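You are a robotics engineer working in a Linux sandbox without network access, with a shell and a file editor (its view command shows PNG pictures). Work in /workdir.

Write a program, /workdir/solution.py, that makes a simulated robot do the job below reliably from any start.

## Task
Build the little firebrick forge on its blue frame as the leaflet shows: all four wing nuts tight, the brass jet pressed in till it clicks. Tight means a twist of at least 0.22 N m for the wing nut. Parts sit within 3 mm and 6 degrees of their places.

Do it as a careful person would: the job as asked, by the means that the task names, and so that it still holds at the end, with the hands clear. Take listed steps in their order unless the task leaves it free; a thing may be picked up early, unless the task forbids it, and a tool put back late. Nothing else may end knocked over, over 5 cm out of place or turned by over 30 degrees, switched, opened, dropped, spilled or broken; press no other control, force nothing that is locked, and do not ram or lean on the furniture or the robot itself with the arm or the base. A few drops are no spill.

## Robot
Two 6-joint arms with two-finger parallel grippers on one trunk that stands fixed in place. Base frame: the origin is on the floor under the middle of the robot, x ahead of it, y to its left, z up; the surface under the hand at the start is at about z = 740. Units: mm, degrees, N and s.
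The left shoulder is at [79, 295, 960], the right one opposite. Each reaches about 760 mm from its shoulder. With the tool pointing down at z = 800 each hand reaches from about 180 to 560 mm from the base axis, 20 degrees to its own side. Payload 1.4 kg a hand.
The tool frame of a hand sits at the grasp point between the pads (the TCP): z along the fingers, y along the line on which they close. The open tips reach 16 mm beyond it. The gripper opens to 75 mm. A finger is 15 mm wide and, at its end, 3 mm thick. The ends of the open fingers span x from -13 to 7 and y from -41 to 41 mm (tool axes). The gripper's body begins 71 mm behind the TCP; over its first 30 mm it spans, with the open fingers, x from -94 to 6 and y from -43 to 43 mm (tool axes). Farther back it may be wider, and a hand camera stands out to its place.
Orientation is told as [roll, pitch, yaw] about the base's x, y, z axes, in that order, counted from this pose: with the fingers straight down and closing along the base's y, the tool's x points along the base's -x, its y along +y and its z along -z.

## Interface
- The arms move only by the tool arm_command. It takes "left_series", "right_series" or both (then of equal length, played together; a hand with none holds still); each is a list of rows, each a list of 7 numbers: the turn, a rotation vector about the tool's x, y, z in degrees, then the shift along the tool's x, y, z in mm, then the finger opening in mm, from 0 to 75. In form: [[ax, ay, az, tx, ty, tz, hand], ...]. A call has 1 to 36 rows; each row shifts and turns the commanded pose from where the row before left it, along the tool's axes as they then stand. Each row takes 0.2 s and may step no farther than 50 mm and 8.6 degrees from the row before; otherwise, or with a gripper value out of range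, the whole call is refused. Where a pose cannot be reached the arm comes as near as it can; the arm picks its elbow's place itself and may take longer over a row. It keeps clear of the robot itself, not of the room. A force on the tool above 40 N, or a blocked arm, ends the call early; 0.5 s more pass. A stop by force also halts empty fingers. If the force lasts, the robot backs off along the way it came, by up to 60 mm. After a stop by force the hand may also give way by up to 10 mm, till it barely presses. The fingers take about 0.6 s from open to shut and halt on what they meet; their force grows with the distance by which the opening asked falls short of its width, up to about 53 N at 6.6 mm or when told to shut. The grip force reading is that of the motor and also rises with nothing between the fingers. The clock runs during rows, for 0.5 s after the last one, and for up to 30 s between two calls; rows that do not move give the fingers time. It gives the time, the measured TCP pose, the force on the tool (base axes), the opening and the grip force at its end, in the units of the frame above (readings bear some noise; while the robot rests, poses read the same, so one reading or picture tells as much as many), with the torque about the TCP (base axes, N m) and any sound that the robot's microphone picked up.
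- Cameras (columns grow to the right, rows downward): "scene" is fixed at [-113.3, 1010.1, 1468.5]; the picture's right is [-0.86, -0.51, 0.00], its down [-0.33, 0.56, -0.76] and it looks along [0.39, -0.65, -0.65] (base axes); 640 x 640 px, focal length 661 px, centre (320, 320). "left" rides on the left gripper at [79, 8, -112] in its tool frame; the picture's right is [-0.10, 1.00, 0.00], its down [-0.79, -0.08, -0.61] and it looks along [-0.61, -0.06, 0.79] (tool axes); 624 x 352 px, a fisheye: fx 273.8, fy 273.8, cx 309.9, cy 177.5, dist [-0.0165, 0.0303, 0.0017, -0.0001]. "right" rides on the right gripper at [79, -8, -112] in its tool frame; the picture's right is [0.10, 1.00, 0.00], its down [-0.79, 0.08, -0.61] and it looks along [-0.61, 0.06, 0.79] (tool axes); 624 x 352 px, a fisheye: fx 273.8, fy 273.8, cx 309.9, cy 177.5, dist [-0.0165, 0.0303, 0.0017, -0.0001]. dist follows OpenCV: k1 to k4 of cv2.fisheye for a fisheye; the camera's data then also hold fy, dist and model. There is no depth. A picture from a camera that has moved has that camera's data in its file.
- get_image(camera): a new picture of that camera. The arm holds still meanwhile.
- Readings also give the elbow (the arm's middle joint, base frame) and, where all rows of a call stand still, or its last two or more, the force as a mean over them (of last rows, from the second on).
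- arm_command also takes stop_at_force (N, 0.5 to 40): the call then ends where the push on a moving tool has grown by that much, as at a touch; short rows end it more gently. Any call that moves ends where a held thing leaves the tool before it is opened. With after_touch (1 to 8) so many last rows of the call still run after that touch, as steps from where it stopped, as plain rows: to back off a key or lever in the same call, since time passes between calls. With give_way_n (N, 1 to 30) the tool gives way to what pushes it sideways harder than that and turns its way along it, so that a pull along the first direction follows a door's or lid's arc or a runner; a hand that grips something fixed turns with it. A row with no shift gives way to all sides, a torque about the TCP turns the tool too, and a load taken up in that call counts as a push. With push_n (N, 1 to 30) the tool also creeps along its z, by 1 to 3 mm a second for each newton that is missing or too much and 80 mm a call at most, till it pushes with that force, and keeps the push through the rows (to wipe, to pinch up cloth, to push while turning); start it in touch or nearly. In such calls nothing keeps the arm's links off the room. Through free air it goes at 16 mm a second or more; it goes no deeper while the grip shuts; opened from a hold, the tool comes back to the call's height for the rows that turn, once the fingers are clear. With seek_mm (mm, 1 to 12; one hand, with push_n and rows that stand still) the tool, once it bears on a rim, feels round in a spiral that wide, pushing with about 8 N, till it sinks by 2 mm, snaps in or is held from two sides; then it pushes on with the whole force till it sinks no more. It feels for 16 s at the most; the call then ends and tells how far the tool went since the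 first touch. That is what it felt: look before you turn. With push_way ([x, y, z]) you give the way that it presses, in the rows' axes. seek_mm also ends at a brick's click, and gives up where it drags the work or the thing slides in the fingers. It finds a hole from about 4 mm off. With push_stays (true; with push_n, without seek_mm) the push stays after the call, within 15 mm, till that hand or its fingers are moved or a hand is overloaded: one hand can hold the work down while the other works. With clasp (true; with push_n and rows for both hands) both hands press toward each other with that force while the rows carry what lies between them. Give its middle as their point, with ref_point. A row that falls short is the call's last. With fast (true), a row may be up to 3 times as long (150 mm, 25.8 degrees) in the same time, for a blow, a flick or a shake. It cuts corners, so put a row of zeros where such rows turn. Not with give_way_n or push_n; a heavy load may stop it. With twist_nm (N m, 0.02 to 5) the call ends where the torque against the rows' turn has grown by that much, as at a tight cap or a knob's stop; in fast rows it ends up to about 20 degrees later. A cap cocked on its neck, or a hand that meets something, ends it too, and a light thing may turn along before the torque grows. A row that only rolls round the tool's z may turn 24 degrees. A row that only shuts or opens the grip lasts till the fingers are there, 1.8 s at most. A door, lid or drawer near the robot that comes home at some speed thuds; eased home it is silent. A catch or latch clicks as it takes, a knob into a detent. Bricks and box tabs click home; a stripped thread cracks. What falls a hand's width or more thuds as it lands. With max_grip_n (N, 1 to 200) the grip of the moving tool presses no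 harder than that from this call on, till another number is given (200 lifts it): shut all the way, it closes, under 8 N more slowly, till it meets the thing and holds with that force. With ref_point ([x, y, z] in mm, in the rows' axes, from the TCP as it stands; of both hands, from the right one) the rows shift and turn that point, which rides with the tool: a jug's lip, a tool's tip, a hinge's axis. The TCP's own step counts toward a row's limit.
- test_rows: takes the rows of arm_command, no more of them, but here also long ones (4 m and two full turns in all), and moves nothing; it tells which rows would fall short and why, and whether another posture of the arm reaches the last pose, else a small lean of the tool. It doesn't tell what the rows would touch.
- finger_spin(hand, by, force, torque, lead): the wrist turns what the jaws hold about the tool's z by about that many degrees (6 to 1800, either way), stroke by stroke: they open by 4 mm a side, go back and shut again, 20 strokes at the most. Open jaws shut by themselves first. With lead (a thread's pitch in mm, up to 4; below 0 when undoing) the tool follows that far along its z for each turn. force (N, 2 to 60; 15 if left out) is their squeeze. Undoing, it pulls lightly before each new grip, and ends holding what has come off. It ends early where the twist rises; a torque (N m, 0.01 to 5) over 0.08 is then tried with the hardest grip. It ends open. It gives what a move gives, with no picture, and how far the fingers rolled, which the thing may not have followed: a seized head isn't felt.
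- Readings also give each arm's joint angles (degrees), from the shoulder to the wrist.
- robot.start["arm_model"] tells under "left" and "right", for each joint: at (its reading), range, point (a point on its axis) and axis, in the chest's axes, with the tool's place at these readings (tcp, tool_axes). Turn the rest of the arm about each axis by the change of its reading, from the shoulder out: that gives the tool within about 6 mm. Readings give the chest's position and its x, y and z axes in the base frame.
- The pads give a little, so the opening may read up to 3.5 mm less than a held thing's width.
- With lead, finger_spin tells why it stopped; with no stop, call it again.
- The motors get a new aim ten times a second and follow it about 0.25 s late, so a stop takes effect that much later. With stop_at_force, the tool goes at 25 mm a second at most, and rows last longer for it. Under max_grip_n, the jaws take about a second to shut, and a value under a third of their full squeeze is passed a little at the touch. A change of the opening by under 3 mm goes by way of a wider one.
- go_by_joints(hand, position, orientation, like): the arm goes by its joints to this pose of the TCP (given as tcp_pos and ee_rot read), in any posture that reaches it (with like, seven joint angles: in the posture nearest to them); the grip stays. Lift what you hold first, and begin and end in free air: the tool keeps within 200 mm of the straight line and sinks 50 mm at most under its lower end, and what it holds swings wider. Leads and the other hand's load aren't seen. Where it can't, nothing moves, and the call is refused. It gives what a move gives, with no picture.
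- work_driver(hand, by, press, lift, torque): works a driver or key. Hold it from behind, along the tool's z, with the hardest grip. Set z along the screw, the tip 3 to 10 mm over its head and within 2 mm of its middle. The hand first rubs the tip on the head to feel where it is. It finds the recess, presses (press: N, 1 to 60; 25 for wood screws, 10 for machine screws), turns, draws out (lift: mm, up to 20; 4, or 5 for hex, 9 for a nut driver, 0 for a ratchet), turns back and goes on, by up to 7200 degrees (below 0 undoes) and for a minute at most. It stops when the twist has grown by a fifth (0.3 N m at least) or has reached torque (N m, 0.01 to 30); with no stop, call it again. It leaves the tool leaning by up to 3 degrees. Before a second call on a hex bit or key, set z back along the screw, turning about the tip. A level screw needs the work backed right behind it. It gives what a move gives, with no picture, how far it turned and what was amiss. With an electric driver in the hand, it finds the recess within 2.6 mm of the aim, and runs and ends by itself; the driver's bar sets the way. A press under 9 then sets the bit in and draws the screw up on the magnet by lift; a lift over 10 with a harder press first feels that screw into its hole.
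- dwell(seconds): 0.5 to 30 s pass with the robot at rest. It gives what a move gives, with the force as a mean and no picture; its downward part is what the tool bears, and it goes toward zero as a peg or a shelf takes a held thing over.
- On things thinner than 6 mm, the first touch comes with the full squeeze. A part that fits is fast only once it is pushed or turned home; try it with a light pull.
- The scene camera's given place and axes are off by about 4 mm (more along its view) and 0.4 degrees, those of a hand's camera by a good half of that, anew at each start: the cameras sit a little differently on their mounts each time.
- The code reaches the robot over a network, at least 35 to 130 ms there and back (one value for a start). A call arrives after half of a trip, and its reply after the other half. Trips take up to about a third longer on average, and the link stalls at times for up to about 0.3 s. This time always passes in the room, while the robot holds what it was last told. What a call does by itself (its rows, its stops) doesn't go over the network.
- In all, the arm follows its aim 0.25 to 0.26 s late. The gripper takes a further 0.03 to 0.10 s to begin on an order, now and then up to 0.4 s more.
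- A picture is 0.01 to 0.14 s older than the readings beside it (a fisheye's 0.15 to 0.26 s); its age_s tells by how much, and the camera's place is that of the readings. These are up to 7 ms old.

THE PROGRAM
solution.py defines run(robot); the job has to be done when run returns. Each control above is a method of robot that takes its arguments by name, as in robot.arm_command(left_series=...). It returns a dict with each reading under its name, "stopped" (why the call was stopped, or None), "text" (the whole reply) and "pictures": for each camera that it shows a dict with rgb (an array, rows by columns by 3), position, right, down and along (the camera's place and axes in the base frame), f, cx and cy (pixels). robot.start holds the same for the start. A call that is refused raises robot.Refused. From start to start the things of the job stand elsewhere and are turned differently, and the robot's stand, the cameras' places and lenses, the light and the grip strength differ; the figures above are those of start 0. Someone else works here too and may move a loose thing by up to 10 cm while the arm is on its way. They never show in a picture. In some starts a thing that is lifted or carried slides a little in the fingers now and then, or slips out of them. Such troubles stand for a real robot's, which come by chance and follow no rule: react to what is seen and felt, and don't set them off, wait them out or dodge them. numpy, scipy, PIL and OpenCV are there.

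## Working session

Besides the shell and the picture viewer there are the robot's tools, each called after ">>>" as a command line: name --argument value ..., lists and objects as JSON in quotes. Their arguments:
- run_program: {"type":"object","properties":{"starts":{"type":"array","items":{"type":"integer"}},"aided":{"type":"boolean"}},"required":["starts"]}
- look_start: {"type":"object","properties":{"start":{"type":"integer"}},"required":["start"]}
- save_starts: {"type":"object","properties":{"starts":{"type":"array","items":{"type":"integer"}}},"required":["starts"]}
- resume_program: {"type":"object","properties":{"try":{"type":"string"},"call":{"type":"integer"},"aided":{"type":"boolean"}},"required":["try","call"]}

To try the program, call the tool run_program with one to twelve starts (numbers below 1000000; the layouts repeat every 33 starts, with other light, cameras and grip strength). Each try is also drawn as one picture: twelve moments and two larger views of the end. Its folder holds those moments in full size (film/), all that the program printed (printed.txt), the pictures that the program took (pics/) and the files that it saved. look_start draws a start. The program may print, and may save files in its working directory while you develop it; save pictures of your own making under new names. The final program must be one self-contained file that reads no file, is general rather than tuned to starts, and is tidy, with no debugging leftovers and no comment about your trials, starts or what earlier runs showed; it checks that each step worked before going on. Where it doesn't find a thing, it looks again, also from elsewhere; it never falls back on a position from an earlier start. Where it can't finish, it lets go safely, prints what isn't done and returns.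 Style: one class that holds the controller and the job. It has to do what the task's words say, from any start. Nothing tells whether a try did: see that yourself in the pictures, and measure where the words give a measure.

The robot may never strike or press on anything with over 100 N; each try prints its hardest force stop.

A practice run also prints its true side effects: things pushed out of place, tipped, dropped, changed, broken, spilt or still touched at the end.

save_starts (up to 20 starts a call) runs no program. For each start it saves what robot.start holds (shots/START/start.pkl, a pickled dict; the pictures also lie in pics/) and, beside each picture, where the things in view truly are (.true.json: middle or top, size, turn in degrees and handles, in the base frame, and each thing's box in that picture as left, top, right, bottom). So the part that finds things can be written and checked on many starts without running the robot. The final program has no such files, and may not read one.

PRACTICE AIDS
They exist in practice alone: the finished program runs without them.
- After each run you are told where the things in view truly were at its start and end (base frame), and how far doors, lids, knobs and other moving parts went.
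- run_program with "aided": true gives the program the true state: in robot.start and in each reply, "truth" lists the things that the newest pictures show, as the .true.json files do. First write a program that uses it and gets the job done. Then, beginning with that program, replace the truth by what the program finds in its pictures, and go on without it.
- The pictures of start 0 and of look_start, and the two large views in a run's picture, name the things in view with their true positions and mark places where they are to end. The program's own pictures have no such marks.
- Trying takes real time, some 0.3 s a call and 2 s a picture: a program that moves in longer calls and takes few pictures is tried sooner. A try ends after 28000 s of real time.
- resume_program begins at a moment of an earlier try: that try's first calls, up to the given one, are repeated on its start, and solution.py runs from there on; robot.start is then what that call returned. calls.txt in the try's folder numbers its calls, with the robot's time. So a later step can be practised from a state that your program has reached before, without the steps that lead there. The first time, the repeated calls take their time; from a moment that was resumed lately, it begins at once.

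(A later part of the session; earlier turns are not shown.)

```bash
cd /workdir; cat src/i_handle.py src/c_parts.py
```

```text
    # ------------------------------------------------------------ picking up and putting down

    def check_grip(self, arm):
        thing = arm.held
        if thing and arm.opening < HOLDS[thing.kind].width - 5:
            arm.held = None
            self.attach(thing, None)
            thing.misses = 9
            raise Setback(f'the {thing.kind} is not in the hand')

    def pick(self, arm, thing, tool, opening):
        """Takes a thing, with the hand at the tool pose, and lifts it."""
        hold = HOLDS[thing.kind]
        grasp = inverse(self.where(thing)) @ tool
        self.trace('PICK', thing.kind, arm.hand, tool[:3, 3], 'tilt %.0f' % (180 - lean(tool)), apply(grasp, FINGERTIP), self.posture(arm, tool)[0])
        arm.grip = arm.opening = min(opening, 75)
        self.reach(arm, shift(z=hold.rise) @ tool)
        if not self.observe(arm, thing) or norm((self.where(thing) @ grasp - tool)[:3, 3]) > 10:
            thing.misses += 2
            raise Setback(f'the {thing.kind} is not where it was')
        self.settle(arm, shift(z=hold.rise - 4) @ self.where(thing) @ grasp, 2.5, height=6, twist=3)
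        self.glide(arm, shift(z=1) @ self.where(thing) @ grasp)
        if SHAPES[thing.kind].radius < 50 or thing.kind == 'bar':
            self.observe(arm, thing, NUDGE)
        if self.settle(arm, self.where(thing) @ grasp, 1 + SHAPES[thing.kind].radius / 50) > 7:
            raise Setback(f'the hand does not get down to the {thing.kind}')
        self.grip(arm, 0, max_grip_n=200)
        self.trace('  grip', arm.opening)
        if arm.opening > hold.width + 4:
            thing.doubt += SHOVE
            raise Setback(f'the fingers have caught the {thing.kind} badly')
        self.attach(thing, arm)
        self.square_up(thing)
        arm.held = thing
        self.check_grip(arm)
        self.lift(arm, hold.rise)
        self.inspect(arm, SLIP / 4)

    def square_up(self, thing):
        """Allows for the closing fingers having centred a thing and turned it their way."""
        pose, pad = thing.pose, shift(*FINGERTIP)
        spin = np.cross(pose[:3, 2], pose[:3, 2] * (1, 0, 1))
        if thing.kind != 'nut' and SHAPES[thing.kind].period:
            spin = np.arcsin(np.cross(pose[:3, 1], EY)) * np.sign(pose[1, 1])
        pose = pad @ motion(np.r_[0, 0, 0, spin]) @ inverse(pad) @ pose
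        thing.pose = shift(y=-apply(pose, SHAPES[thing.kind].centre)[1]) @ pose

    def inspect(self, arm, doubt=SLIP / 16):
        """Checks that the hand still holds its thing, and sees how."""
        self.check_grip(arm)
        before = arm.held.pose
        seen = self.observe(arm, arm.held, doubt)
        d = step_between(before, arm.held.pose)
        self.trace('  inhand', d[:3], d[3:] / DEG)
        return seen

    def aligned(self, thing, target):
        """The target pose, turned as the thing's symmetry allows to be nearest to the thing."""
        yaw = heading(inverse(target) @ self.where(thing))
        if thing.kind == 'nut' or not SHAPES[thing.kind].period:
            return target @ turn('z', yaw)
        return target @ turn('z', yaw - wrap(yaw, 180))

    def misfit(self, thing, target):
        """How far a thing is off the target, in mm and degrees, in the target's axes."""
        goal = self.aligned(thing, target)
        step = step_between(goal, self.where(thing)).reshape(2, 3) @ (inverse(target) @ goal)[:3, :3].T
        return step[0], step[1] / DEG

    def tool_for(self, arm, target, up=0.):
        return shift(z=up) @ self.aligned(arm.held, target) @ inverse(arm.held.pose)

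    def landing(self, arm, target, way):
        """The best tool pose to put the held thing at the target by this way, or None."""
        kind = arm.held.kind
        tools = alike(kind, target) @ inverse(arm.held.pose)
        merit = self.merits(arm, tools, way, HOLDS[kind].width + 4,
                            self.obstacles(arm, partner=False), -1.5, -1)
        return tools[merit.argmax()] if merit.max() > -np.inf else None

    def bring(self, arm, target, way):
        """Carries the held thing to the top of a way that leads down to the target."""
        tool = self.landing(arm, target, way)
        if tool is None:
            raise Setback(f'the {arm.held.kind} sits badly in the hand')
        self.trace('BRING', target[:3, 3], self.posture(arm, tool)[0])
        self.reach(arm, way[-1] @ tool)
        self.inspect(arm, SLIP / 4)

    def hover(self, arm, target, up, within, height=1.3):
        """Holds the thing that far above the target."""
        goal, form = self.tool_for(arm, target, up), SHAPES[arm.held.kind]
        if norm(step_between(arm.tool, goal) * (1, 1, 1, 100, 100, 100)) > 7:
            self.glide(arm, goal)
        self.settle(arm, goal, within, arm.held.pose[:3, 3], height, within / form.high[0] / DEG)

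    def sink(self, arm, target, heights, force):
        """Takes the thing to these heights above the target in turn, and presses it down."""
        poses = [arm.tool] + [self.tool_for(arm, target, up) for up in heights]
        rows = [row for start, goal in zip(poses, poses[1:])
                for row in self.straight_rows(arm, goal, 9., start=start)]
        press = self.thrust(arm, self.where(arm.held)[:3, 3], -force * EZ)
        self.play({arm: [*rows, rows[-1] + press / 2, rows[-1] + press]})
        self.inspect(arm)

    def release(self, arm, parent=None):
        """Lets the held thing go where it stands and draws the hand up."""
        thing, hold, obstacles = arm.held, HOLDS[arm.held.kind], self.obstacles(arm)
        self.relax(arm)
        room = {slack: self.clearance(arm, hold.way @ arm.tool, arm.opening + slack, obstacles,
                                      far=4.).min() for slack in (4.5, 8, 12, 16)}
        self.attach(thing, parent)
        arm.held = None
        self.grip(arm, arm.opening + max(slack for slack in room if room[slack] > room[4.5] - .5))
        self.lift(arm, hold.rise, 10.)
        thing.doubt = spread(1.5, 1, 1.5, 1.5)
        self.trace('  released', arm.opening)

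    def set_down(self, arm, spot):
        thing = arm.held
        self.bring(arm, spot, course(25 * EZ))
        self.hover(arm, spot, 4, 3, 2.5)
        self.sink(arm, spot, [-1.5], 1.5)
        self.release(arm)
        self.observe(arm)
        self.level(thing, TABLE_Z)

    def put_aside(self, arm):
        for spot in self.free_spots(arm.held, [arm], [(FORGE, self.where(self.frame))]):
            if self.landing(arm, spot, course(25 * EZ)) is not None:
                return self.set_down(arm, spot)
        raise Setback(f'no room to put the {arm.held.kind} down')

    def empty_hands(self):
        for arm in self.arms:
            if arm.held:
                self.put_aside(arm)

    def level(self, thing, z):
        """Takes in that a thing stands flat at this height, unless it is seen not to."""
        pose = self.where(thing)
        if lean(pose) < 5 and abs(pose[2, 3] - z) < 3:
            step = step_between(pose, shift(*pose[:2, 3], z) @ turn('z', heading(pose)))
            information = np.diag([0, 0, 25, 1e5, 1e5, 0])
            self.unsettle(thing, spread(.1, .3, .5, 0))
            self.learn(self.gain(thing), information, information @ step)

    def park(self, thing, wanted=None, sweep=()):
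        """Moves a thing to a free spot, if it can; wanted tells each arm's holds to be allowed."""
        hold = HOLDS[thing.kind]
        reserved = [(FORGE, pose) for pose in (self.where(self.frame), *sweep)]
        wanted = wanted or dict.fromkeys(self.arms, hold.merits > -2)
        for search, opening in ((self.pickups, hold.width + 14), (self.askew, 75)):
            found = {arm: search(arm, thing) for arm in self.arms}
            for arm in sorted(self.arms, key=lambda arm: -(found[arm][0] + hold.merits).max()):
                merit, tools = found[arm]
                if merit.max() == -np.inf:
                    continue
                taker = arm if wanted[arm].any() else self.other(arm)
                for spot in itertools.islice(self.free_spots(thing, {arm, taker}, reserved), 24):
                    poses = alike(thing.kind, spot)
                    total = merit + hold.merits + self.options(
                        arm, thing.kind, poses, hold.way, 14, [thing], merit > -np.inf)[0]
                    if total.max() > -np.inf and -np.inf < self.options(
                            taker, thing.kind, poses, hold.way, 20, [thing], wanted[taker],
                            reserved[-1:])[0].max():
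                        self.trace('PARK', thing.kind, spot[:2, 3], total.max())
                        self.pick(arm, thing, tools[total.argmax()], opening)
                        self.set_down(arm, spot)
                        return True
        return False

    def loose(self, *kinds):
        """The parts, of these kinds or of all, that are not built in."""
        return [thing for thing in self.of_kind(*kinds or HOLDS) if thing not in self.built]

    def plan_fetch(self, kind, target, way, but=()):
        """The best merit, arm, part and tool pose for a place, and the holds that suit the place."""
        hold, plans, wanted = HOLDS[kind], [(-np.inf, None, None, None)], {}
        astray = [part for part in self.loose(kind) if norm((self.where(part) - target)[:3, 3]) < 40]
        for arm in self.arms:
            there = hold.merits + self.options(arm, kind, alike(kind, target), way, 4,
                                               [*but, *astray])[0]
            wanted[arm] = there > -np.inf
            for thing in astray or self.loose(kind):
                merit, tools = self.pickups(arm, thing, wanted[arm], but)
                merit += there + self.whim * self.dice.normal(size=len(merit))
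                plans.append((merit.max(), arm, thing, tools[merit.argmax()]))
        return *max(plans, key=lambda plan: plan[0]), wanted

    def make_way(self, kind, target, way, wanted):
        """Moves a part that cannot be fetched as it lies, or else a thing that hinders that."""
        parts = sorted(self.loose(kind), key=lambda thing: self.where(thing)[0, 3])
        if np.any([*wanted.values()]) and any(self.park(part, wanted) for part in parts):
            return True
        spots = np.array([target, *map(self.where, parts)])[:, :2, 3]
        others = sorted(self.loose(), key=lambda thing: norm(
            self.where(thing)[:2, 3] - spots).min() - SHAPES[thing.kind].radius / 2)
        for hindrances in [[other] for other in others[:6]] + [others[:3], others[:5]]:
            if (self.plan_fetch(kind, target, way, hindrances)[0] > -np.inf or any(
                    self.askew(arm, part, hindrances)[0].max() > self.askew(arm, part)[0].max() + 99
                    for arm in self.arms for part in parts)):
                if any(self.park(other, sweep=[self.where(other), self.where(self.frame)])
                       for other in hindrances):
                    return True
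        return False

    def fetch(self, kind, target, way):
        """Gets a loose part of this kind into a hand that can put it at the target."""
        for arm in self.arms:
            if arm.held and arm.held.kind == kind:
                return arm
        self.empty_hands()
        for _ in range(5):
            merit, arm, thing, tool, wanted = self.plan_fetch(kind, target, way)
            self.trace('FETCH', kind, merit, [int(wanted[arm].sum()) for arm in self.arms])
            if merit > -np.inf:
                self.pick(arm, thing, tool, HOLDS[kind].width + 14)
                return arm
            if not self.make_way(kind, target, way, wanted):
                break
        raise Setback(f'no way to bring a {kind} to its place')


# ---------------------------------------------------------------- the parts

# A tone is brightness, redness and blueness: logarithms, taken against the table's wood.
# A colour is how common it is, how much it scatters, and its tones from shade to full light.
COLOURS = {
    'wood': (4, 1, [(-1, .02, 0), (0, 0, 0), (.3, -.01, 0)]),
    'pale': (1, 1, [(-.4, -.07, .06), (.1, -.09, .09), (.9, -.16, .18), (.6, -.19, .25)]),
    'orange': (1, 1.1, [(-.7, .19, -.07), (-.3, .15, 0), (.3, .07, .07), (.75, .03, .11)]),
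    'blue': (1, 2, [(-1.2, -.4, .45), (-.2, -.42, .48), (.3, -.42, .48)]),
    'grey': (1, 1.1, [(-.8, -.06, .13), (-.1, -.13, .24), (.3, -.17, .29), (.9, -.19, .3)]),
    'red': (1, 3, [(-1.8, .68, 0), (0, .56, .15)]),
    'brass': (1, 2.2, [(-1, .22, -.75), (-.45, .12, -.6), (0, .05, -.42), (.7, -.06, -.35)]),
    'teak': (2, 1, [(-.6, .11, -.1), (-.1, .07, -.04), (.2, .06, -.04)]),
    'black': (1, 1.5, [(-2, 0, .1), (-1.2, .02, .08), (-.75, -.08, .2)]),
}
TABLE_Z, TABLE_DEPTH, TABLE_LENGTH = 740., 710., 1310.
PLATE_TOP, BAR_TOP, STUD_TOP = 20., 151., 164.
STUDS = [(x, y) for y in (55., -55.) for x in (82., -82.)]
WING = [(7, 0), (17.9, 12), (18.7, 14.6), (17.4, 17.1), (14.7, 17.8), (12.4, 16.5), (5.8, 9)]
WING_CUTS = np.array([(0, 5, 7), (9, 5.8, 15.2), (13, 9.3, 18.3), (17.1, 13.3, 17.4)])

# period: the turn after which a shape looks the same; heights: where its colour is looked for.
SHAPES = {
    'frame': shape(('blue', block((-95.2, 95.2), (-90.1, 90.1), (15.6, PLATE_TOP))
                    + block((76, 78.7), (-85.6, 85.6), (PLATE_TOP, 26.5))
                    + block((-78.7, -76), (-85.6, 85.6), (PLATE_TOP, 26.5))
                    + block((-77.5, 77.5), (84.2, 86.6), (PLATE_TOP, 38.8))),
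                   ('grey', [lathe((3.9, PLATE_TOP), (3.9, STUD_TOP), x=x, y=y)[0]
                             for x, y in STUDS]),
                   spacing=2., period=360, heights=(18, 35), weight=19),
    'leaflet': shape(('pale', block((-2.6, 154), (-211, 211), (0, 266.8), ((151.1, 154), (-211, 211)))),
                     outline=[[(0, -211.3, 4.7), (151, -211.3, 266.8), (151, 211.3, 266.8),
                               (0, 211.3, 4.7), (0, -211.3, 4.7)]], spacing=4., period=360),
    'flat': shape(('pale', cuboid(150.2, 55.3, 32)),
                  spacing=1.5, period=180, heights=(10, 30), weight=1.6),
    'bored': shape(('pale', cuboid(150.2, 55.4, 32)), marks=[circle(15.3, 32)],
                   spacing=1.5, period=180, heights=(10, 30), weight=1.5),
    'long': shape(('orange', cuboid(165, 38, 57)),
                  spacing=1.5, period=180, heights=(8, 54), weight=2.1),
    'short': shape(('orange', cuboid(70, 38, 56)),
                   spacing=1.5, period=180, heights=(8, 53), weight=.9),
    'bar': shape(('grey', cuboid(194.6, 24.7, 10)), marks=[circle(5, 10, 82), circle(5, 10, -82)],
                 spacing=1.5, period=180, heights=(7,), weight=3.6),
    'bell': shape(('red', lathe((14.8, 0), (14.8, 21), (24.9, 36), (24.9, 50.2))),
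                  marks=[circle(21.9, 50.2)], period=0, heights=(10, 46), weight=.5),
    'nozzle': shape(('grey', lathe((12.2, 0), (14.5, 2.5), (14.5, 23.6), (21, 23.6), (21, 27.7),
                                   (15.1, 27.7), (15.1, 46))),
                    outline=[circle(12.2, 0), circle(21, 23.6), circle(21, 27.7),
                             circle(15.1, 27.7), circle(15.1, 46), circle(11.6, 46)],
                    period=0, heights=(10, 26, 43), weight=1.),
    'pipe': shape(('black', lathe((10.5, 0), (10.5, 85))), marks=[circle(7.7, 85)],
                  period=0, heights=(8, 42, 77), weight=1.),
    'rest': shape(('teak', cuboid(110, 49.6, 12) + lathe((9, 12), (9, 28), x=-30)
                   + lathe((9, 12), (9, 28), x=30)), period=180, heights=(10,)),
    'jet': shape(('brass', lathe((1.2, 0), (3, 3.8), (3, 12.8), (6.9, 12.8), (7.4, 13.6),
                                 (7.4, 29.6), (6.9, 30.4), (3.6, 30.4), (4.3, 34.4), (4.3, 38.8),
                                 (3.4, 43.8))),
                 outline=[circle(1.2, 0), circle(6.9, 12.8), circle(6.9, 30.4), circle(3.6, 30.4),
                          circle(3.4, 43.8)],
                 spacing=.7, period=0, heights=(6, 21, 38), weight=.3),
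    'nut': shape(('grey', lathe((7.1, 0), (7.1, 9.1)) + [
        block(s * a[1:], (-1.6, 1.6), (a[0], b[0]), top=(s * b[1:], (-1.6, 1.6)))[0]
        for s in (1, -1) for a, b in zip(WING_CUTS, WING_CUTS[1:])]),
        outline=[circle(7.1, 0), circle(7.1, 9.1), circle(4.1, 9.1)]
        + [[(s * x, y, z) for x, z in WING] for s in (1, -1) for y in (1.6, -1.6)],
        spacing=.7, period=180, heights=(7.5, 14.5), weight=.15),
}
COUNTS = {kind: {'flat': 5, 'long': 2, 'bar': 2, 'nut': 4}.get(kind, 1) for kind in SHAPES}


def place(kind, x, y, z, depth, *entry, gap=0.):
    """A place in the frame's axes. A part comes in by the corners of entry, the last one first,
    and goes depth deep between guides, onto a stud or into a socket. A brick is set down gap
    beside its place, to leave room for a finger, and is then pushed home."""
    return Record(kind=kind, pose=shift(x, y, z) @ turn('z', 90 * (kind == 'long')),
                  depth=depth, entry=np.array(entry or [(0, 0, depth + 18)]), gap=gap, done=False)


def places(far):
    """The places in the leaflet's order; far is the side of the frame that is away from the robot."""
    return [place('flat', 0, 55, 20, 7, (0, -4, 13), (0, -42, 15)),
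            place('flat', 0, 0, 20, 7, (0, -3, 14), (0, -3, 42), gap=-11),
            place('flat', 0, -55.5, 20, 7, (0, -3, 14), (0, -13, 42), gap=-11),
            place('long', 56, 0, 52, 0, (0, 0, 7), (-16, 0, 16)),
            place('long', -56, 0, 52, 0, (0, 0, 7), (16, 0, 16), (20, 0, 66)),
            place('short', 0, 63.5, 52, 57),
            place('flat', 0, 55.5 * far, 109, 0, (0, 0, 9), (0, -41 * far, 14)),
            place('bored', 0, 0, 109, 0, (0, 0, 9), (0, 0, 42), gap=-14 * far),
            place('flat', 0, -55.5 * far, 109, 0, (0, 0, 9), (0, -27 * far, 14), gap=-14 * far),
            place('bar', 0, 55 * far, 141, 23), place('bar', 0, -55 * far, 141, 23),
            *[place('nut', x, y, 157.5, 5.9) for x, y in STUDS],
            place('nozzle', 0, 0, 117.3, 23.7), place('pipe', 0, 0, 143, 20),
            place('bell', 0, 0, 210, 18), place('jet', 0, 0, 247.3, 12.8)]


BRICKS = ('flat', 'bored', 'long', 'short')
TIGHT = .7      # N m, with a good margin for the joints' friction
RESTS_ON = {'nozzle': 'bored', 'pipe': 'nozzle', 'bell': 'pipe', 'jet': 'bell'}
FORGE = shape(('blue', cuboid(200, 180, 170) + lathe((25, 170), (25, 290))), spacing=3.)

# Sections of a finger in the tool's axes: z, far x, near x, inner y, outer y.
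FINGER = np.array([(-64, -94, 8, 2.8, 26), (-53, -94, 8, 2.8, 26), (-35.3, -54, 7.3, 2.8, 16.8),
                   (-12.3, -30.3, 6.8, .7, 7.7), (.7, -18, 6.5, -.1, 5.5), (16.5, -4.9, 6.2, 0, 2.9)])


def finger(side):
    cuts = FINGER * (1, 1, 1, side, side)
    solids = [block(a[1:3], a[3:], (a[0], b[0]), top=(b[1:3], b[3:]))[0]
              for a, b in zip(cuts, cuts[1:])]
    z, far, near, inner, outer = cuts[2:].T
    return shape(('black', solids), outline=[[*zip(far, inner, z), (near[-1], 0, z[-1]),
                                              *np.c_[near, outer, z][::-1]]])


FINGERS = {side: finger(side) for side in (1, -1)}
PALM = shape(('black', block((-96, 12), (-45, 45), (-90, -62)) + lathe((30, -200), (30, -90), x=-44)),
             spacing=3.)
CAMERA_ARM = shape(('black', block((-16, 72), (-12, 12), (-127, -117))
                    + block((71, 99), (-19, 19), (-134, -106))), spacing=3.)
ARM_LINKS = [shape(('black', solids), spacing=10.) for solids in (
    lathe((45, -90), (45, 300)),
    block((-45, 280), (-40, 40), (-35, 100)),
    block((-35, 95), (-40, 40), (-110, 35)))]
CAMERA = {'left': motion([79.3, 7.6, -111.3, *np.radians([-28.44, -31.38, 91.78])]),
          'right': motion([79.3, -7.6, -111.3, *np.radians([-30.56, -27.72, 81.11])])}
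TRUNK = shape(('black', block((-90, 160), (-468, 468), (817, 900)) + lathe((50, 892), (70, 1500), x=-20)
               + lathe((55, 892), (55, 1020), x=60, y=300) + lathe((55, 892), (55, 1020), x=60, y=-300)),
              spacing=30.)
SLAB = shape(('wood', block((-2e3, 2e3), (-2e3, 2e3), (-2e3, 0))), spacing=1e3)

FINGERTIP = np.array([.6, 0, 16.5])


def holds(width, rise, heights, tilts, alongs=(0,), every=180):
    """Ways to hold a part: where the fingertips are on it, and how the hand leans."""
    height, tilt, along = np.array(list(itertools.product(heights, tilts, alongs)), float).T
    poses = (shift(along, 0, height + 5.6 * np.abs(np.sin(tilt * DEG))) @ turn('y', -tilt) @ DOWN
             @ shift(*-FINGERTIP))
    return Record(width=width, rise=rise, way=course(rise * EZ), poses=poses,
                  headings=turn('z', np.arange(0, 360, every)),
                  merits=-((tilt - 15) / 22) ** 2 - (along / 25) ** 2 - (height - heights[0]) / 4)


def alike(kind, target):
    """All poses of a part that do as well as the target pose."""
    return target @ HOLDS['stud' if kind == 'nut' else kind].headings


BRICK_TILTS, BRICK_SPOTS = range(-26, 65, 9), (-64, -48, -36, -24, -12, 0, 16, 32)
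ROUND_TILTS = (0, 10, 20, 28, 36, 44, 52, 60, 68)
HOLDS = {
    'flat': holds(55, 30, (16, 22.5), BRICK_TILTS, BRICK_SPOTS),
    'bored': holds(55, 30, (16,), BRICK_TILTS, BRICK_SPOTS),
    'long': holds(38, 34, (35, 43), BRICK_TILTS, BRICK_SPOTS),
    'short': holds(38, 32, (36, 42), BRICK_TILTS, (-22, -11, 0, 12)),
    'bar': holds(24.7, 26, (3.2,), range(-16, 33, 8)),
    'nut': holds(14, 32, (2,), (-14, -6, 4, 14, 22, 30, 40)),
    'wings': holds(50, 28, (4.5,), (14, 22, 30, 40), every=7.5),
    'push': holds(0, 34, (20,), BRICK_TILTS, (6, -22, 32)),
    'stud': holds(8, 46, (132,), ROUND_TILTS, every=20),
    'nozzle': holds(30, 32, (33.5,), ROUND_TILTS, every=20),
    'pipe': holds(21, 46, (55,), ROUND_TILTS, every=20),
    'bell': holds(49.8, 34, (33,), ROUND_TILTS, every=20),
    'jet': holds(15, 44, (20,), ROUND_TILTS, every=20),
}
```

```bash
cd /workdir; cat src/g_move.py src/h_plan.py
```

```text
    # ------------------------------------------------------------ planning ways

    def posture(self, arm, tools):
        """The joint readings at which the tool truly has these poses, and their spare range."""
        q, spare = backward(arm.base, inverse(self.foot(arm)) @ tools)
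        q = q - arm.errors[OFFSET]
        return q, np.minimum(spare, np.minimum(q - JOINT_LOW, JOINT_HIGH - q).min(-1) + 2)

    def tool_at(self, arm, q):
        return self.foot(arm) @ forward(arm.base, q + arm.errors[OFFSET])

    def obstacles(self, arm, but=(), partner=True):
        table = self.table
        room = [(TRUNK, np.eye(4)), (SLAB, shift(z=TABLE_Z)),
                (SLAB, shift(y=table.right + 8) @ turn('x', -90)),
                (SLAB, shift(table.back) @ turn('y', -90))]
        return (room + partner * self.arm_bodies(self.other(arm))
                + [(SHAPES[t.kind], self.where(t)) for t in self.things
                   if t is not arm.held and t not in but])

    def clearance(self, arm, tools, opening, obstacles, load=None, far=15.):
        """For each tool pose, how far the arm and its load (shape, pose in hand) keep off."""
        links = link_poses(arm.base, backward(arm.base, tools)[0])[1:4]
        palm, *fingers = self.hand_bodies(tools, opening)
        bodies = ([(*finger, 0) for finger in fingers] + [(*palm, 3), (CAMERA_ARM, tools, 2)]
                  + [(*link, 5) for link in zip(ARM_LINKS[1:], links[1:])])
        if load:
            bodies.append((load[0], tools @ load[1], 0))
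        least = np.full(len(tools), far)
        for form, poses, extra in bodies:
            middles = apply(poses, form.centre[None])[:, 0]
            for other, pose in obstacles:
                near = (least > -8) & (norm(middles - apply(pose, other.centre))
                                       < form.radius + other.radius + far)
                if near.any():
                    least[near] = np.minimum(
                        least[near], gaps(form, poses[near], other, pose, far + extra) - extra)
        return least

    def route(self, arm, goal, partner=True):
        """Postures that lead to the goal pose with nothing in the way, or None."""
        obstacles = self.obstacles(arm, partner=partner)
        load = arm.held and (SHAPES[arm.held.kind], arm.held.pose)

        def room(q):
            return self.clearance(arm, self.tool_at(arm, q), arm.opening, obstacles, load, 20.)

        ends = np.array([arm.tool, goal])
        nodes = self.posture(arm, ends)[0]
        tight = room(nodes)
        stops = [tool_pose(arm.base, q[0], reach, z, tilt, q[5]) for q in nodes for reach, z, tilt
                 in ((420, 930, 10), (270, 990, 0), (430, 1040, 25), (330, 1110, 30))]
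        for (end, q), up in itertools.product(zip(ends, nodes), (30, 65, 105, 145, 190)):
            pivot = shift(*end[:3, 3]) @ turn('z', q[0])
            raised = shift(z=up) @ pivot @ turn('y', np.arange(0, -50, -7)) @ inverse(pivot) @ end
            stops.append(raised[(self.posture(arm, raised)[1] > 1).argmax()])
        q, spare = self.posture(arm, np.array(stops))
        nodes = np.vstack([nodes, q[(spare > 0) & (room(q) > min(tight.min() - 2, 4))]])
        lengths = np.abs((nodes[:, None] - nodes) * (1.3, 1.5, 1.2, .5, 1, 1)).max(2) + 12
        costs, checked = lengths.copy(), set()
        while True:
            way = cheapest_way(costs)
            if way is None:
                return None
            legs = set(zip(way, way[1:])) - checked
            if not legs:
                return nodes[way]
            i, j = max(legs, key=lambda leg: (leg[1] == 1, leg[0] == 0))
            q = np.linspace(nodes[i], nodes[j], int(lengths[i, j] / 3))
            free, off = room(q), np.abs(q[:, None] - nodes[:2]).max(2)
            liked, needed = (np.minimum((tight - 2 + off * slope).min(1), most)
                             for slope, most in ((.5, 16), (.05, 4)))
            costs[i, j] += np.inf if any(free < needed) else max(0, *(liked - free)) ** 2
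            checked.add((i, j))

    # ------------------------------------------------------------ moving

    def order(self, arm, q):
        """The joint angles to command for a posture, allowing for the weight that bends the arm."""
        load = self.load_torques(arm, q)
        return (q - load / STIFFNESS
                - arm.errors[GIVE] * (own_weight_torques(arm.base, q) + load))

    def play(self, orders, **options):
        """Sends rows of joint angles for one arm or both. Tells whether they ran to their end."""
        present = {arm: backward(arm.base, arm.aim)[0] for arm in orders}
        lead = max(len(line(arm.aim, forward(arm.base, orders[arm][0]), 25.)) for arm in orders)
        orders = {arm: [*np.linspace(present[arm], rows[0], lead + 1)[1:-1], *rows]
                  for arm, rows in orders.items()}
        count = max(len(rows) for rows in orders.values())
        for part in np.array_split(np.arange(count), -(-count // 36)):
            series = {}
            for arm, rows in orders.items():
                poses = [arm.aim, *forward(arm.base, np.take(rows, part, 0, mode='clip'))]
                steps = [step_between(A, B) for A, B in zip(poses, poses[1:])]
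                series[arm.hand + '_series'] = [
                    np.r_[step[3:] / DEG, step[:3], arm.grip].round(5).tolist() for step in steps]
                arm.aim = poses[-1]
            reply = self.robot.arm_command(**series, **options)
            self.take_readings(reply)
            self.listen(reply)
            if reply['stopped']:
                self.trace('stop', reply['stopped'])
                for arm in orders:
                    arm.aim = forward(arm.base, arm.q)
                    self.anchor(arm)
                    self.check_grip(arm)
                return False
        return True

    def listen(self, reply):
        """Notes the snap of the jet going home, and the pop of its coming out again."""
        sound = str(reply.get('heard'))
        if sound.rfind('snap') != sound.rfind('pop'):
            self.clicked = sound.rfind('snap') > sound.rfind('pop')

    def rows(self, arm, path, pace, least=2, start=None):
        """Rows that lead from the present command, or from start, through these postures."""
        orders = np.array([self.order(arm, q) for q in path])
        if start is None:
            start = backward(arm.base, arm.aim)[0]
        return eased(orders + np.linspace(start - orders[0], 0, len(path)), pace, least)

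    def rows_along(self, arm, way, pace):
        rows = [None]
        for a, b in zip(way, way[1:]):
            rows += list(self.rows(arm, np.linspace(a, b, 16), pace, start=rows[-1]))
        return rows[1:]

    def travel(self, goals):
        """Takes one arm or both through free air to their goal poses."""
        ways = {arm: self.route(arm, goal, len(goals) == 1) for arm, goal in goals.items()}
        if any(way is None for way in ways.values()):
            raise Setback('no free way')
        if not self.play({arm: self.rows_along(arm, way, 45) for arm, way in ways.items()}):
            raise Setback(self.reply['stopped'])
        for arm in goals:
            if (np.abs(self.strain(arm)) > FRICTION + .8).any():
                self.trace('  excess', self.strain(arm))
                self.anchor(arm)
                self.trace('  then', self.strain(arm))

    def anchor(self, arm):
        """Makes sure that the robot's commanded pose is the one that is kept here."""
        R = arm.aim @ DOWN
        angles = np.arctan2(R[2, 1], R[2, 2]), -np.arcsin(R[2, 0]), np.arctan2(R[1, 0], R[0, 0])
        try:
            reply = self.robot.go_by_joints(
                hand=arm.hand, position=R[:3, 3].tolist(), orientation=np.degrees(angles).tolist(),
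                like=self.reply[arm.hand + '_joint angles'])
        except self.robot.Refused as refusal:
            self.trace('  anchor refused', refusal)
            reply = self.robot.dwell(seconds=.5)
        self.take_readings(reply)

    @staticmethod
    def home(arm):
        return tool_pose(arm.base, 12 + 24 * arm.side, 225, 990)

    def reach(self, arm, goal):
        """Takes a hand to the goal, with the other one out of the way."""
        idle = self.other(arm)
        if norm((idle.tool - self.home(idle))[:3, 3]) > 30:
            self.travel({idle: self.home(idle)})
        self.travel({arm: goal})

    def straight_rows(self, arm, goal, pace=14., least=2, start=None):
        """Rows for a straight move, each joint led by as much as its friction holds it back."""
        start = arm.tool if start is None else start
        path, spare = self.posture(arm, np.array([start, *line(start, goal)]))
        if spare[-1] < min(spare[0] - .5, -2):
            raise Setback('the place is out of reach')
        orders = np.array([self.order(arm, q) for q in path])
        return eased(orders, pace, least) + .9 * np.clip(path[-1] - path[0], -FRICTION, FRICTION)

    def glide(self, arm, goal, pace=14.):
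        return self.play({arm: self.straight_rows(arm, goal, pace)})

    def lift(self, arm, height, pace=14.):
        """Raises a hand by that much, or as far as it can."""
        poses = shift(z=np.linspace(height, 0, 12)) @ arm.tool
        spare = self.posture(arm, poses)[1]
        self.glide(arm, poses[(spare >= min(spare[-1], -1)).argmax()], pace)

    @staticmethod
    def thrust(arm, point, force):
        """What has to be added to the joints' command for a force at a point."""
        return joint_torques(arm.base, arm.q, point, force) / STIFFNESS

    def relax(self, arm):
        self.play({arm: [arm.q + arm.lag / 2, arm.q]})

    def settle(self, arm, goal, within, point=FINGERTIP, height=1.3, twist=1.5):
        """Corrects the command till a point of the tool is where it is at the goal pose.

        The last bit is left to the wrist, whose joints move in the smallest jerks.
        """
        for count in range(7):
            miss = apply(goal, point) - apply(arm.tool, point)
            spin = (arm.tool[:3, :3] @ step_between(arm.tool, goal)[3:])[2] / DEG
            loose = 1 + count / 6
            if max(norm(miss[:2]) / within, abs(miss[2]) / height, abs(spin) / twist) < loose:
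                break
            if abs(miss[2]) > height * loose or norm(miss[:2]) > 3:
                change = .8 * np.diff(self.posture(arm, np.array([arm.tool, goal]))[0], axis=0)[0]
            else:
                level = shift(*apply(arm.tool, point))
                J = adjoint(inverse(level) @ arm.tool) @ jacobian(arm.base, arm.q)
                J = J[[0, 1, 5], 3:] * [[1 / within], [1 / within], [1 / DEG / twist]]
                change = np.r_[0, 0, 0, 1.1 * np.linalg.solve(
                    J.T @ J + .2 * np.eye(3), J.T @ np.r_[miss[:2] / within, spin / twist])]
            strain = self.strain(arm)
            lead = .7 * np.clip(2 * change, -FRICTION, FRICTION)
            wanted = change + np.where((lead - strain) * change > .05, lead, strain)
            change = np.clip(wanted, -.6 - 1.5 * FRICTION, .6 + 1.5 * FRICTION) - strain
            if np.abs(change).max() < .02:
                break
            self.play({arm: [arm.q + arm.lag + change]})
        self.trace('  settle', count, miss, spin)
        return norm(apply(goal, point) - apply(arm.tool, point))

    def grip(self, arm, opening, **options):
        arm.grip = float(np.clip(opening, 0, 75))
        self.play({arm: [arm.q + arm.lag]}, **options)

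    def look(self, arm):
        """Takes a picture with a hand's camera."""
        picture = self.robot.get_image(camera=arm.hand)['pictures'][arm.hand]
        self.views = self.views[-23:] + [self.make_view(arm, picture)]
        return self.views[-1]

    def observe(self, arm, moved=None, doubt=SHOVE):
        """Looks, and tells whether a thing that may have moved by about the doubt was seen."""
        if moved:
            moved.doubt += doubt
        self.sight_all(self.look(arm))
        return bool(moved and moved.fit and moved.fit.good)

    def survey(self):
        """Looks over the table with both hands and finds everything on it."""
        self.things, self.views = [], []
        for pair in SURVEY:
            self.travel({arm: tool_pose(arm.base, bearing, reach, 990, tilt,
                                        roll + self.dice.uniform(-20, 20) * min(self.whim, 1))
                         for arm, (bearing, reach, tilt, roll) in zip(self.arms, pair)})
            for arm in self.arms:
                self.sight_fingers(self.look(arm))
        if not self.find_frame():
            raise Setback('the frame is not to be seen')
        self.find_table()
        self.find_leaflet()
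        for kind in SHAPES:
            self.find(kind, self.views, self.whole_table())
            if kind == 'bar':
                for view in self.revisit(self.views):
                    self.sight_all(view)
        self.surveyed = True

    def look_at(self, spot, size):
        """Looks with a free hand, from somewhere near, at an area of that size around a spot."""
        points, plans = spot + circle(size, 0)[:-1:8], []
        bodies = [(SHAPES[t.kind], self.where(t), -1.) for t in self.things]
        for arm in self.arms:
            bearing = np.degrees(np.arctan2(*(spot - arm.base)[1::-1]))
            choices = self.dice.uniform((bearing - 25, 260, 830, 0, -70),
                                        (bearing + 25, 600, 1020, 45, 70), (150, 5))
            tools = np.array([tool_pose(arm.base, *choice) for choice in choices])
            tools = tools[(self.posture(arm, tools)[1] > 4) & (arm.held is None)]
            tools = tools[self.clearance(arm, tools, 75, self.obstacles(arm, partner=False),
                                         far=30.) > 29]
            for tool in tools:
                back = inverse(tool @ CAMERA[arm.hand])
                local = apply(back, points)
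                hand = [(*body, 2.) for body in self.hand_bodies(tool, 75)]
                shown = (in_picture(self.views[0].lens, project(self.views[0].lens, local))
                         & ~hidden(local, [(form, back @ T, grow) for form, T, grow in bodies + hand]))
                plans.append((shown.mean() / max(norm(local).mean(), 230), arm, tool))
        for _, arm, tool in sorted(plans, key=lambda plan: -plan[0])[:1]:
            arm.grip = arm.opening = 75
            self.reach(arm, tool)
            self.observe(arm)

    def search(self, kind, last):
        """Looks for a missing thing around where it was last, and then all over the table."""
        spots = self.whole_table()[35:-50:55, 45:-20:55].reshape(-1, 3)
        near = np.r_[last[:2], TABLE_Z] + np.vstack([np.zeros((2, 3)), circle(90, 0)[:-1:14]])
        for count, spot in enumerate([*near, *spots[np.argsort(norm(spots - last))]]):
            if not self.missing(kind):
                return
            self.trace('SEARCH', kind, spot)
            self.look_at(spot + 10 * EZ, 60)
            if count:
                self.find(kind, self.views[-min(count + 1, 4):],
                          grid(*(spot[:2, None] + (-220, 220))))
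        if self.missing(kind):
            raise Setback(f'a {kind} is not to be found')

    # ------------------------------------------------------------ choosing holds

    def merits(self, arm, tools, way, opening, obstacles, least=1.5, leeway=1.):
        """How good each tool pose is to come down to by this way; -inf if it won't do."""
        stack = way[:, None] @ tools
        q, spare = self.posture(arm, stack)
        spare, room = spare.min(0), np.full(len(tools), 9.)
        for poses in stack:
            live = (spare > leeway) & (room > least)
            if live.any():
                room[live] = np.minimum(room[live], self.clearance(arm, poses[live], opening,
                                                                   obstacles, far=9.))
        merit = (room + .3 * np.minimum(spare, 12)
                 - (q[0, :, 4] / 35) ** 2 - (q[0, :, 5] / 110) ** 2)
        return np.where((spare > leeway) & (room > least), merit, -np.inf)

    def options(self, arm, kind, poses, way, slack, but=(), wanted=True, more=()):
        """For each hold of a part, the merit and the tool pose at the best of these poses."""
        hold = HOLDS[kind]
        tools = poses[:, None] @ hold.poses
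        wanted = np.broadcast_to(wanted, tools.shape[:2])
        merit = np.full(tools.shape[:2], -np.inf)
        merit[wanted] = self.merits(arm, tools[wanted], way, hold.width + slack,
                                    [*self.obstacles(arm, but, partner=False), *more])
        return merit.max(0), tools[merit.argmax(0), np.arange(len(hold.poses))]

    def pickups(self, arm, thing, wanted=True, but=(), more=()):
        hold = HOLDS[thing.kind]
        return self.options(arm, thing.kind, self.where(thing) @ hold.headings, hold.way, 14,
                            [thing, *but], wanted, more)

    def askew(self, arm, thing, but=()):
        """Like pickups, for a far brick that the closing fingers have to turn their way."""
        hold, form, pose = HOLDS[thing.kind], SHAPES[thing.kind], self.where(thing)
        tips = apply(hold.poses, FINGERTIP[None])[:, 0]
        obstacles = self.obstacles(arm, [thing, *but], partner=False)
        angles = np.tile([10, 20, 28, 35, 42, -10, -20, -28, -35, -42], 2)[:, None]
        turned = (pose @ turn('z', np.repeat([0, 180], 10)[:, None]) @ shift(*tips.T)
                  @ turn('z', angles) @ shift(*-tips.T))
        tools = turned @ hold.poses
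        merit = self.merits(arm, tools.reshape(-1, 4, 4), hold.way, 75, obstacles + [(form, pose)])
        live = np.flatnonzero(merit > -np.inf)
        for other in obstacles[2:]:
            merit[live[gaps(form, turned.reshape(-1, 4, 4)[live], *other, 3.) < 2]] -= 50
        merit = merit.reshape(len(angles), -1) - np.abs(angles) / 5
        return merit.max(0), tools[merit.argmax(0), np.arange(len(tips))]

    def free_spots(self, thing, arms, reserved):
        """Free poses on the table for a thing, those that suit these arms best first."""
        form = SHAPES[thing.kind]
        x, y, yaw = np.mgrid[self.table.front + 30:640:25, -520:600:25,
                             0:form.period or 1:30].reshape(3, -1)
        poses = shift(x, y, TABLE_Z) @ turn('z', yaw)
        cost = norm(poses[:, :2, 3] - self.where(thing)[:2, 3]) / 250
        for arm in arms:
            out = poses[:, :2, 3] - arm.base[:2]
            radial = np.abs((unit(out) * poses[:, :2, 0]).sum(1))
            cost += ((norm(out) - 350) / 90) ** 2 - radial * bool(form.period)
        cost[self.table_margin(apply(poses, form.hull[:8])).min(1) < 15] = np.inf
        cost[y < self.table.right + 100] = np.inf
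        others = [(SHAPES[t.kind], self.where(t)) for t in self.things if t is not thing]
        for other, pose in others + reserved:
            live = np.flatnonzero(cost < 12)
            room = gaps(form, poses[live], other, pose, 70.)
            cost[live] += np.where(room < 20, np.inf, (70 - room) / 70 * other.high[2] / 80)
        while cost.min() < 12:
            best = cost.argmin()
            yield poses[best]
            cost[np.hypot(x - x[best], y - y[best]) + np.abs(yaw - yaw[best]) < 45] = np.inf

    def choose_site(self):
        """Where to build so that both hands reach: the pose, and the things that are in the way."""
        start = self.where(self.frame)
        yaw = heading(start) - np.clip(wrap(heading(start), 90), -26, 26)
        farthest = 400 + 25 * np.sin(yaw * DEG) ** 2
        x, y = np.mgrid[max(self.table.front + 100, 350):farthest + 21:10, -40:81:10].reshape(2, -1)
        sites = shift(x, y, TABLE_Z) @ turn('z', yaw)
        cost = (norm(sites[:, :2, 3] - start[:2, 3]) / 300 + (y / 60) ** 4
                + (np.maximum(x - farthest + 20, 0) / 35) ** 2)
        sweeps = np.array([[start @ motion(step_between(start, site) * part)
                            for part in np.linspace(.15, 1, 7)] for site in sites])
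        blocked = {}
        for thing in self.things:
            if thing is not self.frame:
                room = gaps(FORGE, sweeps.reshape(-1, 4, 4), SHAPES[thing.kind],
                            self.where(thing), 40.).reshape(len(sites), -1)
                blocked[thing] = room.min(1) < 9
                fixed = thing.kind in ('rest', 'pipe', 'leaflet')
                cost += blocked[thing] * (100 if fixed else 1) + fixed * (40 - room[:, -1]) / 20
        best = cost.argmin()
        return sweeps[best], [thing for thing in blocked if blocked[thing][best]]

    def stud_holds(self, site):
        """For each hand a tool pose, in the frame's axes, on one of two opposite studs."""
        hold, start, found = HOLDS['stud'], self.where(self.frame), {}
        for arm, stud in itertools.product(self.arms, STUDS):
            tools = ((shift(*stud) @ hold.headings)[:, None] @ hold.poses).reshape(-1, 4, 4)
            merit = np.tile(hold.merits, len(hold.headings))
            for pose in (start, site):
                obstacles = self.obstacles(arm, [self.frame], False) + [(SHAPES['frame'], pose)]
                merit = merit + self.merits(arm, pose @ tools, hold.way, 36, obstacles)
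            found[arm, stud] = merit.max(), tools[merit.argmax()]
        pairs = [{arm: found[arm, (arm.side * x, arm.side * y)] for arm in self.arms}
                 for x, y in STUDS if apply(site, np.array([x, y, 0]))[1] > site[1, 3]]
        best = max(pairs, key=lambda pair: sum(merit for merit, _ in pair.values()))
        if min(merit for merit, _ in best.values()) == -np.inf:
            raise Setback('the frame is out of reach')
        return {arm: tool for arm, (_, tool) in best.items()}
```

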